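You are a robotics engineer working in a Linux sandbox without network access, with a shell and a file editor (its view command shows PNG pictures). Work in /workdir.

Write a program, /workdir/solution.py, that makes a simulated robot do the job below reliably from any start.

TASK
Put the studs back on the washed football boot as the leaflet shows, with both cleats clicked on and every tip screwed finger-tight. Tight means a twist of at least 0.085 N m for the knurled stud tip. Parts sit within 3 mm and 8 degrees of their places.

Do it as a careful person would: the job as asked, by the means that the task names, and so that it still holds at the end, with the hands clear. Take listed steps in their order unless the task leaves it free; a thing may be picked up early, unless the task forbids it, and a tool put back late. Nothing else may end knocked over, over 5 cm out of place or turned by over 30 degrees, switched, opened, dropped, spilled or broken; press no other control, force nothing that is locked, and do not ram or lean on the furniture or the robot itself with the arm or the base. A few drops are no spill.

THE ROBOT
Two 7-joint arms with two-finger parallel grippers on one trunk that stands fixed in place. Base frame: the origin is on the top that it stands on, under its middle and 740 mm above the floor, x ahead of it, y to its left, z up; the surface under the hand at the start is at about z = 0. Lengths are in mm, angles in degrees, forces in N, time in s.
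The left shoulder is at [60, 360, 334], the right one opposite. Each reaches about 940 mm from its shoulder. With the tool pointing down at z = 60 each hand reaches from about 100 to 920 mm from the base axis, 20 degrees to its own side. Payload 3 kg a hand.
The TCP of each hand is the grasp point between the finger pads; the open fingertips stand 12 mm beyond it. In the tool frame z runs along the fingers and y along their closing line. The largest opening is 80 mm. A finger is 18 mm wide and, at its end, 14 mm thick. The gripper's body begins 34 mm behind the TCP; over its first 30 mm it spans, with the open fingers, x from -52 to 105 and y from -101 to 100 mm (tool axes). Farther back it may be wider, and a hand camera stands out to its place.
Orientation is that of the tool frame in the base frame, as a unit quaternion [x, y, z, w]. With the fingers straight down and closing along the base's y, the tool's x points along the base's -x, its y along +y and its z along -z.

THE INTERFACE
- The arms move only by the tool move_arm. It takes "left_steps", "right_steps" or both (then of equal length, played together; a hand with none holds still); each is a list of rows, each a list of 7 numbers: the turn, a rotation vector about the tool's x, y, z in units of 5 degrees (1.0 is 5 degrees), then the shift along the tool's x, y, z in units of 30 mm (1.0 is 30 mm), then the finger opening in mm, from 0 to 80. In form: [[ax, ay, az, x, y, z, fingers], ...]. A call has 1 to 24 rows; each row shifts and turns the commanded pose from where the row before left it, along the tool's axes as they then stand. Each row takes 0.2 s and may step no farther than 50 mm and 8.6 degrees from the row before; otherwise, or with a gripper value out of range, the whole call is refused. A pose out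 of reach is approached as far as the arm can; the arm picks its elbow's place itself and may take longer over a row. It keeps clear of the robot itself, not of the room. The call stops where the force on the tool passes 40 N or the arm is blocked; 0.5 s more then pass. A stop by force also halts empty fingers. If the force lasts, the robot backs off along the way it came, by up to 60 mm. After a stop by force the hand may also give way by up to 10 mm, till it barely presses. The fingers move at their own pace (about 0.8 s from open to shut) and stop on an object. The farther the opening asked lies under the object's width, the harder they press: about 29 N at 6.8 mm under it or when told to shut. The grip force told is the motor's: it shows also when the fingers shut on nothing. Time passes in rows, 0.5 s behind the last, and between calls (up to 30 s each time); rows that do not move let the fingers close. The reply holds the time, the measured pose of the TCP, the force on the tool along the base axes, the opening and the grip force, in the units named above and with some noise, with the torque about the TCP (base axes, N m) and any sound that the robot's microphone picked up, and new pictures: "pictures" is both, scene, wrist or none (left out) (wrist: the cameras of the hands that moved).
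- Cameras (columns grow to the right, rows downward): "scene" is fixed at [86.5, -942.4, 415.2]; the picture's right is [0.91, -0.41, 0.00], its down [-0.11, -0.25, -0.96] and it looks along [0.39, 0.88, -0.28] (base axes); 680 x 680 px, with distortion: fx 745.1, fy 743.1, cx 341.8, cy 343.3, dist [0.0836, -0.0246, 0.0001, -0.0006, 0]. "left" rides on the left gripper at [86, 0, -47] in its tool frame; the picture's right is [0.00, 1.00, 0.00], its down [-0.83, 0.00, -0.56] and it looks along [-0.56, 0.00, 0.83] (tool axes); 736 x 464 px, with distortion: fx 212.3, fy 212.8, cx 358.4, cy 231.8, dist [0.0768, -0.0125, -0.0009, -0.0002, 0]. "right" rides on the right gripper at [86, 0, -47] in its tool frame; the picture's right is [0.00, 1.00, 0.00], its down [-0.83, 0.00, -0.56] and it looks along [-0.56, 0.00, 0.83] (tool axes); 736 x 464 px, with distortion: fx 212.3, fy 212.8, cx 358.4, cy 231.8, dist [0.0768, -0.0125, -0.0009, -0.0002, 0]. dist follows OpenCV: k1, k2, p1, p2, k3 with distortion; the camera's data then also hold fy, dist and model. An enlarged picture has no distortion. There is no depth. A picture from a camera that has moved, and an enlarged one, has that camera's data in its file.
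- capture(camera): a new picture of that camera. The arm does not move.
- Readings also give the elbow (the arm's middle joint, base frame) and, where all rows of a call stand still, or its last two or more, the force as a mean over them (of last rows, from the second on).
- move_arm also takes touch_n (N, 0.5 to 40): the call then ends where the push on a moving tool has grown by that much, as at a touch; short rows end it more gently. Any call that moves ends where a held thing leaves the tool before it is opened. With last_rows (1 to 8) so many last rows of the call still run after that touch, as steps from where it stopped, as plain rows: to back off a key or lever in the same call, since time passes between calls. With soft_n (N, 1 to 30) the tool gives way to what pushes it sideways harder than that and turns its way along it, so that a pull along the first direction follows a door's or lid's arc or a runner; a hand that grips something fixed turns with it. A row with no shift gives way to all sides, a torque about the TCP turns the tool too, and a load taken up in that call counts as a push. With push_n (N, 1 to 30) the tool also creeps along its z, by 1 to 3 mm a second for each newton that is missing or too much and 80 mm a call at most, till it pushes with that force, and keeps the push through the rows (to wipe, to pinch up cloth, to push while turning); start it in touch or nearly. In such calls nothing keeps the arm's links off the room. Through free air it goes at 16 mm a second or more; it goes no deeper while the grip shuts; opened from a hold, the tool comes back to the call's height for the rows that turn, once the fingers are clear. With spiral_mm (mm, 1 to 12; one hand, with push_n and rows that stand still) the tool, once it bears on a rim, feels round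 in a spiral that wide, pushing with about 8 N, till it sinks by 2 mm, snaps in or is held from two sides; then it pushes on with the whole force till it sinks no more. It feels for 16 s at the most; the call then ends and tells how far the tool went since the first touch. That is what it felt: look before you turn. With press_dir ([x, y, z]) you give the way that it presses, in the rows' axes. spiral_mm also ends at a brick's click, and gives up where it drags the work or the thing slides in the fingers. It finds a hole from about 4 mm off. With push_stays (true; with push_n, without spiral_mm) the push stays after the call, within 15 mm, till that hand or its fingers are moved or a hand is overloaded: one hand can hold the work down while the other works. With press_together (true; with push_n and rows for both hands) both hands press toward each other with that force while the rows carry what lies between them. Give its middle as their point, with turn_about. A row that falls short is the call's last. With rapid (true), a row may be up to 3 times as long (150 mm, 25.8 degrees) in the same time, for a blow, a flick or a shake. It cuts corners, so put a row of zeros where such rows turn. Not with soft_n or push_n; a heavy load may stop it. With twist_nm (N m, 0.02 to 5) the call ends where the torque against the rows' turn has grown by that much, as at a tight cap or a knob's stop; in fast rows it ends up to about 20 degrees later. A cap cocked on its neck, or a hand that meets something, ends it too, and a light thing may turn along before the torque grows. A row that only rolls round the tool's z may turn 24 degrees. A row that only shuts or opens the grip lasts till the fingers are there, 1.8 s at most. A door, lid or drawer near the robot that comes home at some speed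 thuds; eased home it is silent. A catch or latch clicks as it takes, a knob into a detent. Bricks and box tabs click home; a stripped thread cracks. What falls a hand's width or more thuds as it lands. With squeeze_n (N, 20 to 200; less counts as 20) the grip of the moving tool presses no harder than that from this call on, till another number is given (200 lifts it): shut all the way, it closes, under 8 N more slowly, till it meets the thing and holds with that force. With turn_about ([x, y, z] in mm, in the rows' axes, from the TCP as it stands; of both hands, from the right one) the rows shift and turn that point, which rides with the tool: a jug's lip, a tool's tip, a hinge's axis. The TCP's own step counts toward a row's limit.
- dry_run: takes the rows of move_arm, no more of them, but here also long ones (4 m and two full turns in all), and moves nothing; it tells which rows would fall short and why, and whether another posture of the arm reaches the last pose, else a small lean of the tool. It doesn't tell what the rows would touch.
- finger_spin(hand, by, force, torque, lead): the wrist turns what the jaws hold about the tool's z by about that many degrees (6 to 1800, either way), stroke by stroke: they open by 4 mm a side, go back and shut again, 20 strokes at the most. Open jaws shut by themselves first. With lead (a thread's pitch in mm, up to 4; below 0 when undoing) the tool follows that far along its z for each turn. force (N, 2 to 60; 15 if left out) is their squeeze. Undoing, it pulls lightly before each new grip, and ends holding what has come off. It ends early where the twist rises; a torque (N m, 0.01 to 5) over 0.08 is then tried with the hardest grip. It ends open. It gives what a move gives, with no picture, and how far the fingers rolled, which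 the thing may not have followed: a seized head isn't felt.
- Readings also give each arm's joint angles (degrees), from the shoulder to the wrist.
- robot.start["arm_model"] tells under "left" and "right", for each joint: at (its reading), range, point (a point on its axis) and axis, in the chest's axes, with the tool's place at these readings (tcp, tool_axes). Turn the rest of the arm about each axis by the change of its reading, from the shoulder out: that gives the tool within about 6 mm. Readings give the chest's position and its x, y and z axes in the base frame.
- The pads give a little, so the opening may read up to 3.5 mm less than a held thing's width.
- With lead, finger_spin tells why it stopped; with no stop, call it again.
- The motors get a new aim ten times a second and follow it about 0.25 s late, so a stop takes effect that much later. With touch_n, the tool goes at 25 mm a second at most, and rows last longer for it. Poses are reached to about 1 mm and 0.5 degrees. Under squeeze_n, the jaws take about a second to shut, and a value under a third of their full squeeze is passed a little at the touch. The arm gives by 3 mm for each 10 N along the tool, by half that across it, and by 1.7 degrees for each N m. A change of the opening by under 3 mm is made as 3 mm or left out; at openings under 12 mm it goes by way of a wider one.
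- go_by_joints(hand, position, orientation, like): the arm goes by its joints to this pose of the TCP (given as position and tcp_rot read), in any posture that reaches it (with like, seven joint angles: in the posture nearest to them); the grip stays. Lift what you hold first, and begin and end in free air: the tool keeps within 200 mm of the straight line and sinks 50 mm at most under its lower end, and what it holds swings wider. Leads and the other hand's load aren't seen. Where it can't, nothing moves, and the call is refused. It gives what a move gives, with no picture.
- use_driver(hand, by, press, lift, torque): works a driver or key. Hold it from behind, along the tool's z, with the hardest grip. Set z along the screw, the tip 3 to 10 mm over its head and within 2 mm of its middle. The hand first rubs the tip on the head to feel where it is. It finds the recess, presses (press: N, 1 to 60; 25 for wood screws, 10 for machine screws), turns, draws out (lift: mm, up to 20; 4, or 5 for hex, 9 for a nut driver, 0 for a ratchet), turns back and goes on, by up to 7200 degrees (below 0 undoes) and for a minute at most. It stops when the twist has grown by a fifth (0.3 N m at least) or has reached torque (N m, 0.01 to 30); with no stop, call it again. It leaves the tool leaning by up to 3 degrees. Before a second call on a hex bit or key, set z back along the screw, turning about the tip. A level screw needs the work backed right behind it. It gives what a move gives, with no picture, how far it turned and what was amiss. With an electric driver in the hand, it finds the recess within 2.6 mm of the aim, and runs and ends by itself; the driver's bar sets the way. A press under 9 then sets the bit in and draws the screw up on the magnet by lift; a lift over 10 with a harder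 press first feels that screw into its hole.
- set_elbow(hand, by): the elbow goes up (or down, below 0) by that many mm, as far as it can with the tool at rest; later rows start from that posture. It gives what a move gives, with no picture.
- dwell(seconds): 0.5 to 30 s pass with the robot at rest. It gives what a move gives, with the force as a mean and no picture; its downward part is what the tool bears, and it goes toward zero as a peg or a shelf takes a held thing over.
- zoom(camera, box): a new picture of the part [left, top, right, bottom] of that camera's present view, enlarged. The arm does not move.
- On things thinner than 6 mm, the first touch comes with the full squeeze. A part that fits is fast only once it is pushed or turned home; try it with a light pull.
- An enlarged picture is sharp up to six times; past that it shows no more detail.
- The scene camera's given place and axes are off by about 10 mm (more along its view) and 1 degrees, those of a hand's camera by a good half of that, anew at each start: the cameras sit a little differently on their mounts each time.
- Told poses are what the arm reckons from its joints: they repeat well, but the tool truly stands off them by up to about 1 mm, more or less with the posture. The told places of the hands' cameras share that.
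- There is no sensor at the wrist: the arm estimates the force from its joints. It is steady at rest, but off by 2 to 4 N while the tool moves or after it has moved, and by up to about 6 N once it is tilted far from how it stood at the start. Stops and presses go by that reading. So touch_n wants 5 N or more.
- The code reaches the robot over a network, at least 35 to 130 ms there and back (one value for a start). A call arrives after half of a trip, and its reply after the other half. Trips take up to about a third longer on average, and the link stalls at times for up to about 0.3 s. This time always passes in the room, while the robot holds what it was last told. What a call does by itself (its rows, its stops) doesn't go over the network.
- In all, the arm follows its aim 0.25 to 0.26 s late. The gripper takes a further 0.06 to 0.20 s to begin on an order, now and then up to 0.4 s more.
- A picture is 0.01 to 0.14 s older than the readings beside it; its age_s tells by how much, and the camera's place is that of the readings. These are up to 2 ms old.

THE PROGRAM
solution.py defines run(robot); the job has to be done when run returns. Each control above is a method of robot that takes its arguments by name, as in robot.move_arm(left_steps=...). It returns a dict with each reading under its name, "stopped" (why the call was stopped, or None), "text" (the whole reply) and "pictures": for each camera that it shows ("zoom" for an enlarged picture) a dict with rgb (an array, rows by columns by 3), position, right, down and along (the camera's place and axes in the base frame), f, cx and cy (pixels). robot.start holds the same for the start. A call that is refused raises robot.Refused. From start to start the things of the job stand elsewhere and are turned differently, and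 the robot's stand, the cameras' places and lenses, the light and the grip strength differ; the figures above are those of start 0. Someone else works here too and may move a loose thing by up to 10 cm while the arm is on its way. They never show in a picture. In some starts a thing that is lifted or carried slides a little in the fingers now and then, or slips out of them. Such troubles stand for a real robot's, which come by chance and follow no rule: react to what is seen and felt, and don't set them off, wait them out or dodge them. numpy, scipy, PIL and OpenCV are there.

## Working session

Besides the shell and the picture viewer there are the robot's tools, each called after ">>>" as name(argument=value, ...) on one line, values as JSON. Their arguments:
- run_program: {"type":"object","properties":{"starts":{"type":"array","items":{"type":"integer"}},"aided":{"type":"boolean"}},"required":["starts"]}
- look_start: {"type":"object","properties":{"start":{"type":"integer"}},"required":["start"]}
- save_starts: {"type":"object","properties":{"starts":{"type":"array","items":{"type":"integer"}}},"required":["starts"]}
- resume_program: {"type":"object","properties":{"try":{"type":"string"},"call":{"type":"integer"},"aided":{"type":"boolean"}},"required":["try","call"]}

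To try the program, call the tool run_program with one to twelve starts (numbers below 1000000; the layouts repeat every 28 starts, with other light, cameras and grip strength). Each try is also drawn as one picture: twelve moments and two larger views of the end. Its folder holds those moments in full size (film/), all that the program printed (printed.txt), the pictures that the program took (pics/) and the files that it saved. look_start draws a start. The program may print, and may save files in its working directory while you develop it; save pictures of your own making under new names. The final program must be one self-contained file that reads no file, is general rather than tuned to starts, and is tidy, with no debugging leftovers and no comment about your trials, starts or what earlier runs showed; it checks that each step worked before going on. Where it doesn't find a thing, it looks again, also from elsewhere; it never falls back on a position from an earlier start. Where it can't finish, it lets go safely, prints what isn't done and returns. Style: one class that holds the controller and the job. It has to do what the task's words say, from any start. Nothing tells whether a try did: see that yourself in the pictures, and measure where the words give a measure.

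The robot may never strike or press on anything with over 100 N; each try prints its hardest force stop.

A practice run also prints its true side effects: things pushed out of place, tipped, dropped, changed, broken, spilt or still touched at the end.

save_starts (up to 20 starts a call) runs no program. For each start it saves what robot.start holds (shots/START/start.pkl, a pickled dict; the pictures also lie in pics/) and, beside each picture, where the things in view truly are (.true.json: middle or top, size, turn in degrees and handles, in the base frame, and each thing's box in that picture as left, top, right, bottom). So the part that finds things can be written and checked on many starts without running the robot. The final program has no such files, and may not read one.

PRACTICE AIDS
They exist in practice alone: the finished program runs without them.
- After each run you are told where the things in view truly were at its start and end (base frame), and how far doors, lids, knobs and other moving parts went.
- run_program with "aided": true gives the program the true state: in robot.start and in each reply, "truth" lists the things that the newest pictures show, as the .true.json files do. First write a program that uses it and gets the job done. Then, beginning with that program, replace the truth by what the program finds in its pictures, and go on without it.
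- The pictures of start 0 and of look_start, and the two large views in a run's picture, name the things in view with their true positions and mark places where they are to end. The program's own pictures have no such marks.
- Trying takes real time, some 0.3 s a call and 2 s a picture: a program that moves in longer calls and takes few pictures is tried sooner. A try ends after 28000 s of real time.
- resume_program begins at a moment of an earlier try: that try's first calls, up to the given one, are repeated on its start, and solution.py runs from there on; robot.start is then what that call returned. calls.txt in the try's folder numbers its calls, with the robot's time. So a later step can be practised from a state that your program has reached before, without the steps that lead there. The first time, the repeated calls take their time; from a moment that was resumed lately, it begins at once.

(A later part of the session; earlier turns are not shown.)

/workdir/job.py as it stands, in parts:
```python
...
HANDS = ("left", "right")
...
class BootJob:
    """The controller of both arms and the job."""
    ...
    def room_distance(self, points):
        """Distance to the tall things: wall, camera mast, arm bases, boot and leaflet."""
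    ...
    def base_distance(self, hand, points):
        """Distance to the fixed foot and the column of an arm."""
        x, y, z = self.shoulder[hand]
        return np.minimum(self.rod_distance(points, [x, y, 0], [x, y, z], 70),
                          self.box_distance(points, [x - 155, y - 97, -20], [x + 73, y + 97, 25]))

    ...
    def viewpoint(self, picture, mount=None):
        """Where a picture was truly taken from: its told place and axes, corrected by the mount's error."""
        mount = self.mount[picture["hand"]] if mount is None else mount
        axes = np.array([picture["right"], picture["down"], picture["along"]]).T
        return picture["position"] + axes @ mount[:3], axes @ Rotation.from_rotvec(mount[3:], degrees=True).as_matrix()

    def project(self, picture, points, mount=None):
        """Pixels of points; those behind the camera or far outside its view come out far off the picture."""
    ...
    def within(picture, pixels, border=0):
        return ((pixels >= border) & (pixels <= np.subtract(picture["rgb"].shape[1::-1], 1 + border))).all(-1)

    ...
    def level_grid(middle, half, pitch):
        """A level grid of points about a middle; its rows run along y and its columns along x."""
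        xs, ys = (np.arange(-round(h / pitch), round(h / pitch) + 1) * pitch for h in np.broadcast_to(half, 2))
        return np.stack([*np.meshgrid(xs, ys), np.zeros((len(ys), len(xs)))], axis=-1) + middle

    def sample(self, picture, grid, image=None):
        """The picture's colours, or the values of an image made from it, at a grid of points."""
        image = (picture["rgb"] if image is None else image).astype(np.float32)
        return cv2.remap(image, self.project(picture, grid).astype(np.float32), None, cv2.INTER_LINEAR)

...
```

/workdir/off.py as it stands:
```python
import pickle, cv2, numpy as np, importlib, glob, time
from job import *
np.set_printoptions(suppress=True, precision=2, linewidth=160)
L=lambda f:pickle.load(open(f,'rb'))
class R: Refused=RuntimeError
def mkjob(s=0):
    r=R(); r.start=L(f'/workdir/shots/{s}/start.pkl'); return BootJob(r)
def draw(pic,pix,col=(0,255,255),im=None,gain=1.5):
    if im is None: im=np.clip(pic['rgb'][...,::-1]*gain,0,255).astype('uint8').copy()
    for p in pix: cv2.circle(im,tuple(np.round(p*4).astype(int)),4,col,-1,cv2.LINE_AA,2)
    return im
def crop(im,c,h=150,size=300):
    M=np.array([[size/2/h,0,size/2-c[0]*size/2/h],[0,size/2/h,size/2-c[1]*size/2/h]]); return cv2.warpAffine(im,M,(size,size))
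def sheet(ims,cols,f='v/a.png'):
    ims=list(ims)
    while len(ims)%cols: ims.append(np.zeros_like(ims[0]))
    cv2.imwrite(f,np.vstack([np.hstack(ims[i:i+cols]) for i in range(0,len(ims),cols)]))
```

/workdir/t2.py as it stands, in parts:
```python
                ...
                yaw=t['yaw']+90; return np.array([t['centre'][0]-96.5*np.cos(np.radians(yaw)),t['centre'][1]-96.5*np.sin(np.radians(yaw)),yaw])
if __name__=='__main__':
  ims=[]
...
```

>>> run_program(starts=[0,6,10,26], aided=true)

```text
start 0: the program ran to its end; ended at 47 s after 35 calls; force stops 0; side effects: none; picture: runs/021_start0/film.png
truly, at the start (base frame, mm): orange stud collar middle [228.0, 296.0, 21.0], turned -89.0 degrees; orange stud collar middle [229.0, 246.0, 21.0], turned -89.0 degrees; white stud collar middle [230.0, 197.0, 20.0], turned -89.0 degrees; white stud collar middle [231.0, 147.0, 20.0], turned -89.0 degrees; white stud collar middle [278.0, 298.0, 20.0], turned -89.0 degrees; white stud collar middle [279.0, 248.0, 20.0], turned -89.0 degrees; blue cleat middle [423.0, 10.0, 7.0], turned -38.0 degrees; blue cleat middle [212.0, 94.0, 7.0], turned 157.0 degrees; knurled stud tip middle [442.0, -40.0, 8.0], turned 111.0 degrees; knurled stud tip middle [209.0, -88.0, 8.0], turned 74.0 degrees; knurled stud tip middle [293.0, -284.0, 8.0], turned -156.0 degrees; knurled stud tip middle [364.0, 63.0, 8.0], turned -22.0 degrees; knurled stud tip middle [230.0, -172.0, 8.0], turned 124.0 degrees; knurled stud tip middle [250.0, -392.0, 8.0], turned 78.0 degrees; boot leaflet middle [644.0, -278.0, 133.0], turned -85.0 degrees
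truly, at the end (base frame, mm): orange stud collar middle [228.0, 296.0, 21.0], turned -89.0 degrees; orange stud collar middle [229.0, 246.0, 21.0], turned -89.0 degrees; white stud collar middle [230.0, 197.0, 20.0], turned -89.0 degrees; white stud collar middle [231.0, 147.0, 20.0], turned -89.0 degrees; white stud collar middle [278.0, 298.0, 20.0], turned -89.0 degrees; white stud collar middle [279.0, 248.0, 20.0], turned -89.0 degrees; blue cleat middle [423.0, 10.0, 7.0], turned -38.0 degrees; blue cleat middle [212.0, 94.0, 7.0], turned 157.0 degrees; knurled stud tip middle [442.0, -40.0, 8.0], turned 111.0 degrees; knurled stud tip middle [209.0, -88.0, 8.0], turned 74.0 degrees; knurled stud tip middle [293.0, -284.0, 8.0], turned -156.0 degrees; knurled stud tip middle [364.0, 63.0, 8.0], turned -22.0 degrees; knurled stud tip middle [230.0, -172.0, 8.0], turned 124.0 degrees; knurled stud tip middle [250.0, -392.0, 8.0], turned 78.0 degrees; football boot middle [290.0, -50.0, 96.0], turned -90.0 degrees; peg board middle [254.0, 222.0, 10.0], turned -89.0 degrees
[289. -55.   0.] [ 544.8 -295.4    7.1] [ 50.7 -23.8  -3.  131.9   5.   91.   17.5]
-1 -1 left [60.1 28.1 10.  75.2 15.7 85.2 66.7] [ 191.6 -285.   439.3]
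1 -1 right [ 14.  -18.5   0.6 136.3  -2.6  76.   -9.5] [ 375.8 -299.5  398.2]
-1 1 right [ 66.5  -3.9   4.3 118.1  15.8  65.   89.2] [132.9 191.6 437.7]
1 1 left [  29.7  -44.1   -1.1  156.1   -2.1   54.  -175.1] [444.2 158.3 438.5]
29

start 6: the program ran to its end; ended at 27 s after 28 calls; force stops 0; side effects: none; picture: runs/021_start6/film.png
truly, at the start (base frame, mm): orange stud collar middle [358.0, 67.0, 21.0], turned -89.0 degrees; orange stud collar middle [358.0, 17.0, 21.0], turned -89.0 degrees; white stud collar middle [359.0, -33.0, 20.0], turned -89.0 degrees; white stud collar middle [359.0, -83.0, 20.0], turned -89.0 degrees; white stud collar middle [408.0, 68.0, 20.0], turned -89.0 degrees; white stud collar middle [408.0, 18.0, 20.0], turned -89.0 degrees; blue cleat middle [148.0, 161.0, 7.0], turned 15.0 degrees; blue cleat middle [213.0, -45.0, 7.0], turned -55.0 degrees; knurled stud tip middle [184.0, -468.0, 8.0], turned 136.0 degrees; knurled stud tip middle [345.0, -579.0, 8.0], turned 52.0 degrees; knurled stud tip middle [329.0, -241.0, 8.0], turned 33.0 degrees; knurled stud tip middle [359.0, -443.0, 8.0], turned -141.0 degrees; knurled stud tip middle [306.0, -557.0, 8.0], turned 85.0 degrees; knurled stud tip middle [328.0, -176.0, 8.0], turned -109.0 degrees; football boot middle [240.0, -200.0, 96.0], turned -90.0 degrees; peg board middle [383.0, -8.0, 10.0], turned -89.0 degrees
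truly, at the end (base frame, mm): orange stud collar middle [358.0, 67.0, 21.0], turned -89.0 degrees; orange stud collar middle [358.0, 17.0, 21.0], turned -89.0 degrees; white stud collar middle [359.0, -33.0, 20.0], turned -89.0 degrees; white stud collar middle [359.0, -83.0, 20.0], turned -89.0 degrees; white stud collar middle [408.0, 68.0, 20.0], turned -89.0 degrees; white stud collar middle [408.0, 18.0, 20.0], turned -89.0 degrees; blue cleat middle [148.0, 161.0, 7.0], turned 15.0 degrees; blue cleat middle [213.0, -45.0, 7.0], turned -55.0 degrees; knurled stud tip middle [184.0, -468.0, 8.0], turned 136.0 degrees; knurled stud tip middle [345.0, -579.0, 8.0], turned 52.0 degrees; knurled stud tip middle [329.0, -241.0, 8.0], turned 33.0 degrees; knurled stud tip middle [359.0, -443.0, 8.0], turned -141.0 degrees; knurled stud tip middle [306.0, -557.0, 8.0], turned 85.0 degrees; knurled stud tip middle [328.0, -176.0, 8.0], turned -109.0 degrees; peg board middle [383.0, -8.0, 10.0], turned -89.0 degrees; football boot middle [240.0, -200.0, 96.0], turned -90.0 degrees
[ 242. -192.    0.] [ 466.2 -497.4   12.5] [ 49.5 -26.1  -1.6 128.2   5.4  96.9  17.9]
-1 -1 right [-32.1 -58.8   0.2 158.   -2.5 102.8  -7.3] [ 141.5 -431.3  439.4]
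1 -1 right [-11.7 -29.6   2.1 139.9  -1.3  83.7  -9.4] [ 322.  -421.3  438.5]
-1 1 right [ 79.7 -18.1  -6.2 130.8   9.1  76.6  46.3] [ 85.9  21.4 438.1]
1 1 right [ 56.3   4.9  -7.4 110.4   6.1  77.8  21.8] [328.6  22.8 398. ]
20

start 10: the program ran to its end; ended at 45 s after 35 calls; force stops 0; side effects: none; picture: runs/021_start10/film.png
truly, at the start (base frame, mm): orange stud collar middle [295.0, 537.0, 21.0], turned -90.0 degrees; orange stud collar middle [295.0, 487.0, 21.0], turned -90.0 degrees; white stud collar middle [296.0, 437.0, 20.0], turned -90.0 degrees; white stud collar middle [296.0, 387.0, 20.0], turned -90.0 degrees; white stud collar middle [345.0, 537.0, 20.0], turned -90.0 degrees; white stud collar middle [345.0, 487.0, 20.0], turned -90.0 degrees; blue cleat middle [411.0, 335.0, 7.0], turned -131.0 degrees; blue cleat middle [251.0, 513.0, 7.0], turned -58.0 degrees; knurled stud tip middle [369.0, 76.0, 8.0], turned -46.0 degrees; knurled stud tip middle [231.0, 213.0, 8.0], turned -11.0 degrees; knurled stud tip middle [264.0, -243.0, 8.0], turned -3.0 degrees; knurled stud tip middle [239.0, -128.0, 8.0], turned -88.0 degrees; knurled stud tip middle [315.0, -4.0, 8.0], turned 90.0 degrees; knurled stud tip middle [219.0, 84.0, 8.0], turned -89.0 degrees; boot leaflet middle [528.0, -95.0, 133.0], turned -86.0 degrees; football boot middle [290.0, 150.0, 96.0], turned -90.0 degrees
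truly, at the end (base frame, mm): orange stud collar middle [295.0, 537.0, 21.0], turned -90.0 degrees; orange stud collar middle [295.0, 487.0, 21.0], turned -90.0 degrees; white stud collar middle [296.0, 437.0, 20.0], turned -90.0 degrees; white stud collar middle [296.0, 387.0, 20.0], turned -90.0 degrees; white stud collar middle [345.0, 537.0, 20.0], turned -90.0 degrees; white stud collar middle [345.0, 487.0, 20.0], turned -90.0 degrees; blue cleat middle [411.0, 335.0, 7.0], turned -131.0 degrees; blue cleat middle [251.0, 513.0, 7.0], turned -58.0 degrees; knurled stud tip middle [369.0, 76.0, 8.0], turned -46.0 degrees; knurled stud tip middle [231.0, 213.0, 8.0], turned -11.0 degrees; knurled stud tip middle [264.0, -243.0, 8.0], turned -3.0 degrees; knurled stud tip middle [239.0, -128.0, 8.0], turned -88.0 degrees; knurled stud tip middle [315.0, -4.0, 8.0], turned 90.0 degrees; knurled stud tip middle [219.0, 84.0, 8.0], turned -89.0 degrees; football boot middle [290.0, 150.0, 96.0], turned -90.0 degrees; peg board middle [320.0, 462.0, 10.0], turned -90.0 degrees
[296. 146.   0.] [ 442.4 -108.2    6.6] [ 50.6 -24.2  -2.9 132.3   5.   90.7  17.4]
-1 -1 left [ 71.1  -7.4  -2.5 119.6   9.7  78.2  40.8] [140.5 -65.7 438.6]
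1 -1 right [ 33.8  -2.4   2.  119.3   2.8  76.8   9.9] [383.  -98.6 398. ]
-1 1 right [66.5 32.1  3.9 70.4 20.3 76.6 90.1] [195.7 367.9 439.5]
1 1 left [ -3.8 -20.7   1.6 132.4  -0.1  82.5  -2.3] [375.8 375.5 438.3]
28

start 26: the program ran to its end; ended at 36 s after 32 calls; force stops 0; side effects: none; picture: runs/021_start26/film.png
truly, at the start (base frame, mm): orange stud collar middle [313.0, 352.0, 21.0], turned -125.0 degrees; orange stud collar middle [285.0, 311.0, 21.0], turned -125.0 degrees; white stud collar middle [256.0, 270.0, 20.0], turned -125.0 degrees; white stud collar middle [228.0, 229.0, 20.0], turned -125.0 degrees; white stud collar middle [354.0, 323.0, 20.0], turned -125.0 degrees; white stud collar middle [326.0, 282.0, 20.0], turned -125.0 degrees; blue cleat middle [225.0, 188.0, 7.0], turned 46.0 degrees; blue cleat middle [127.0, 183.0, 7.0], turned 33.0 degrees; knurled stud tip middle [166.0, 190.0, 7.0], turned 167.0 degrees; knurled stud tip middle [249.0, -174.0, 8.0], turned 70.0 degrees; knurled stud tip middle [120.0, -240.0, 8.0], turned 96.0 degrees; knurled stud tip middle [134.0, -157.0, 8.0], turned 52.0 degrees; knurled stud tip middle [322.0, -66.0, 8.0], turned -115.0 degrees; knurled stud tip middle [226.0, -382.0, 8.0], turned -116.0 degrees; boot leaflet middle [511.0, -215.0, 133.0], turned -97.0 degrees; football boot middle [190.0, 0.0, 96.0], turned -90.0 degrees
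truly, at the end (base frame, mm): orange stud collar middle [313.0, 352.0, 21.0], turned -125.0 degrees; orange stud collar middle [285.0, 311.0, 21.0], turned -125.0 degrees; white stud collar middle [256.0, 270.0, 20.0], turned -125.0 degrees; white stud collar middle [228.0, 229.0, 20.0], turned -125.0 degrees; white stud collar middle [354.0, 323.0, 20.0], turned -125.0 degrees; white stud collar middle [326.0, 282.0, 20.0], turned -125.0 degrees; blue cleat middle [225.0, 188.0, 7.0], turned 46.0 degrees; blue cleat middle [127.0, 183.0, 7.0], turned 33.0 degrees; knurled stud tip middle [166.0, 190.0, 7.0], turned 167.0 degrees; knurled stud tip middle [249.0, -174.0, 8.0], turned 70.0 degrees; knurled stud tip middle [120.0, -240.0, 8.0], turned 96.0 degrees; knurled stud tip middle [134.0, -157.0, 8.0], turned 52.0 degrees; knurled stud tip middle [322.0, -66.0, 8.0], turned -115.0 degrees; knurled stud tip middle [226.0, -382.0, 8.0], turned -116.0 degrees; peg board middle [291.0, 276.0, 10.0], turned -125.0 degrees; football boot middle [190.0, 0.0, 96.0], turned -90.0 degrees
[201.  -2.   0.] [ 416.  -203.4   -4.6] [ 50.6 -23.8  -2.8 132.    5.1  90.9  17.6]
-1 -1 left [ -2.7  -0.5  76.5 116.   24.9  63.2  87.6] [ 101.3 -221.9  439.4]
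1 -1 left [58.  31.4  5.1 72.5  6.  87.2 36.9] [ 288.5 -216.6  398.4]
-1 1 right [ 90.1  -0.7 -16.1 116.7  24.3  62.6  88.1] [100.9 219.5 438.9]
1 1 right [58.6 30.3  4.5 68.4  6.4 92.5 37.3] [285.2 211.8 438.2]
24
```

```bash
cd /workdir && cat > t4.py <<'E'
from off import *
d=L('runs/021_start26/survey.pkl')
ims=[cv2.resize(p['rgb'][...,::-1],(400,252),interpolation=cv2.INTER_AREA) for k,p,s in d['views']]
d=L('runs/021_start10/survey.pkl')
ims+=[cv2.resize(p['rgb'][...,::-1],(400,252),interpolation=cv2.INTER_AREA) for k,p,s in d['views'] if k=='tile'][:7]
sheet(ims,4)
E
python t4.py
```

```text
(no output)
```

View /workdir/v/a.png

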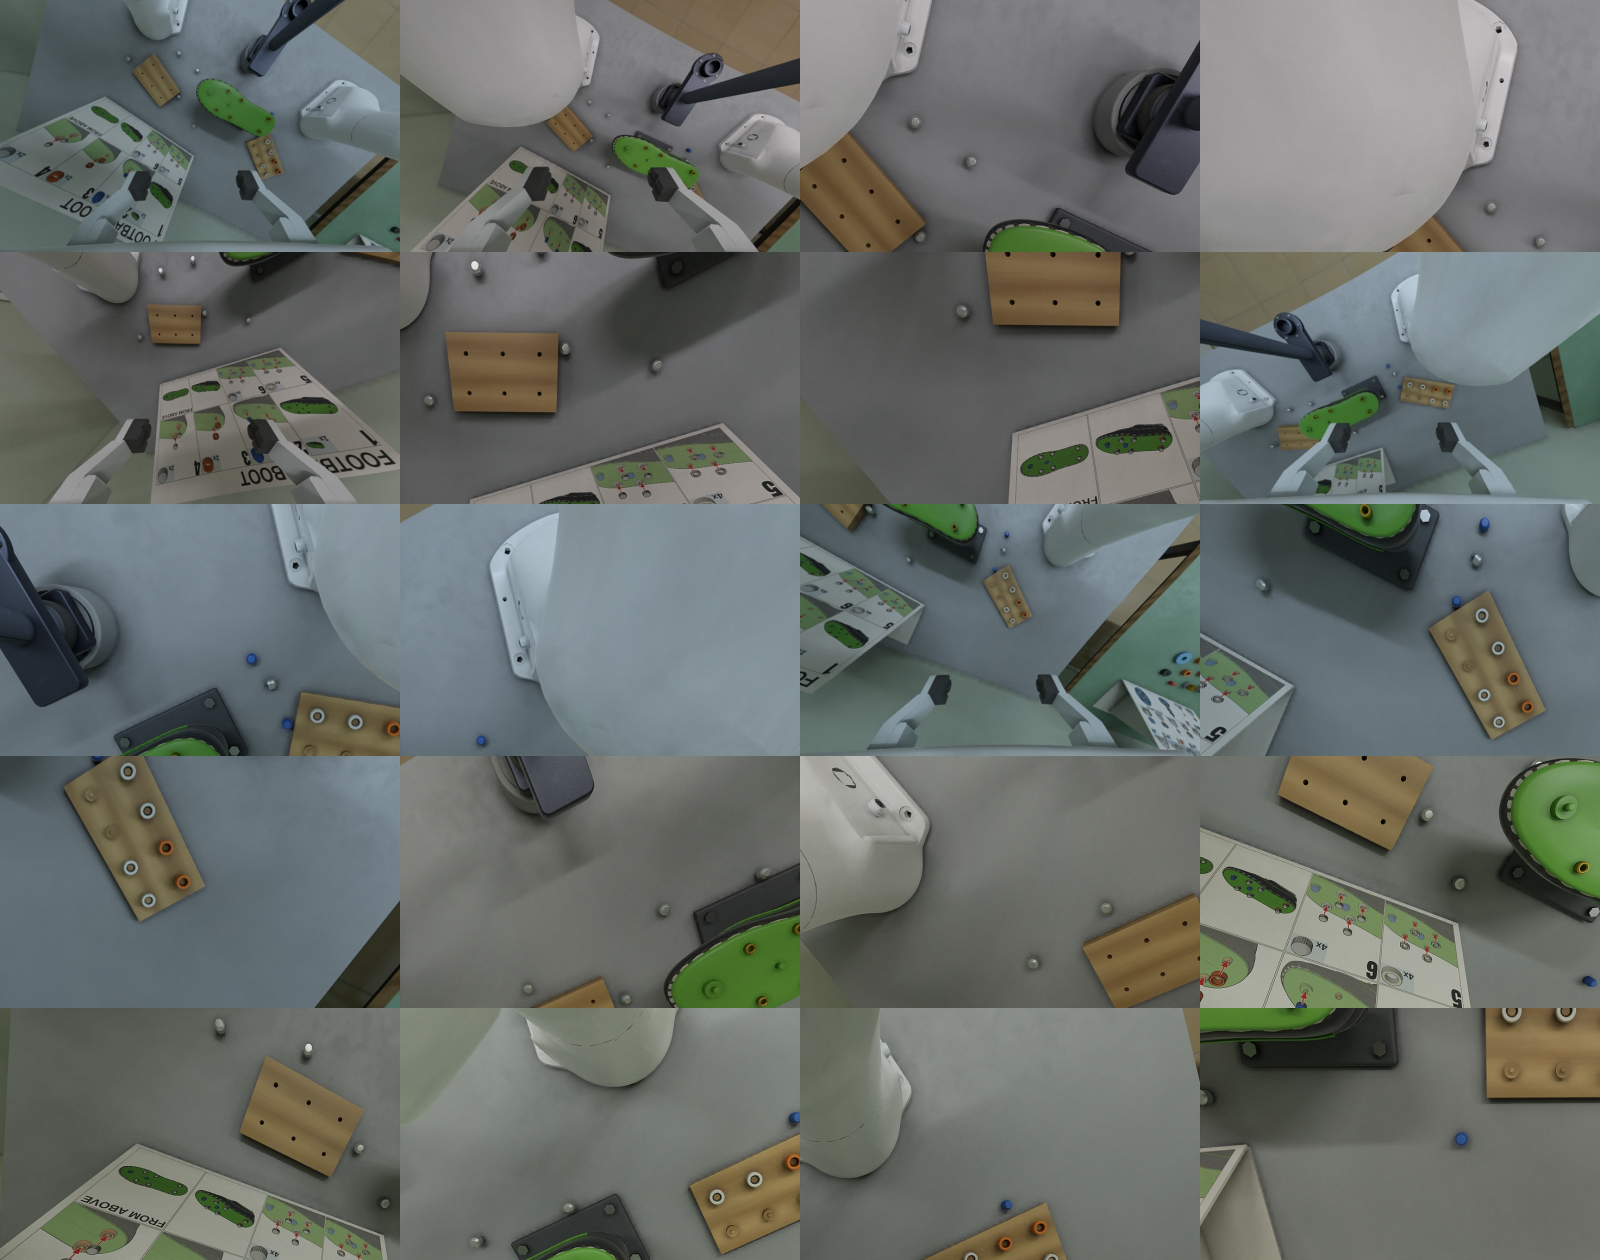

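```bash
cd /workdir
cat > t5.py <<'E'
from off import *
import sys
def visible(j,pic,grid):
    eye=j.viewpoint(pic)[0]; coarse=grid[::8,::8]
    ok=j.within(pic,j.project(pic,coarse),2)
    P=coarse[ok]; rays=P[:,None]+(eye-P)[:,None]*np.linspace(0,0.85,45)[:,None]
    d=np.minimum.reduce([j.room_distance(rays),*(j.base_distance(h,rays) for h in HANDS)]).min(1)
    ok[ok]=d>0
    return cv2.resize(ok.astype('uint8'),grid.shape[1::-1],interpolation=cv2.INTER_LINEAR)>0
def load(s):
    d=L(f'runs/021_start{s}/survey.pkl'); r=R(); r.start=d['start']; j=BootJob(r)
    b=[t for t in d['truth'] if t['name']=='football boot'][0]; j.boot=np.r_[b['centre'][:2],0.]; j.leaflet=d['leaflet']
    return j,d
if __name__=='__main__':
  ims=[]
  for s in (26,10):
    j,d=load(s)
    grid=j.level_grid([j.boot[0]+50,j.boot[1],10],(260,520),0.8)
    for k,pic,st in [v for v in d['views'] if v[0]=='tile'][0:8:2]:
        t0=time.time()
        v=visible(j,pic,grid); im=j.sample(pic,grid); im/=np.median(im[v],0)
        im8=np.clip(im*90,0,255).astype('uint8'); im8[~v]=90
        bg=cv2.medianBlur(im8,41)
        diff=abs(np.log((cv2.GaussianBlur(im8.astype('f4'),(0,0),1)+8)/(bg+8.))).max(-1)*v
        rows=np.flatnonzero(v.any(1)); c=int(rows.mean()); c=np.clip(c,300,len(v)-300)
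        ims.append(np.vstack([im8[c-300:c+300,:,::-1],np.repeat(np.clip(diff[c-300:c+300]*600,0,255).astype('uint8')[...,None],3,2)])); print(time.time()-t0)
  sheet([cv2.resize(i,None,fx=.6,fy=.6,interpolation=cv2.INTER_AREA) for i in ims],4)
E
python t5.py
```

```text
0.2847859859466553
0.3238518238067627
0.2458028793334961
0.3012080192565918
0.2528495788574219
0.2799384593963623
0.2547879219055176
0.23728251457214355
```

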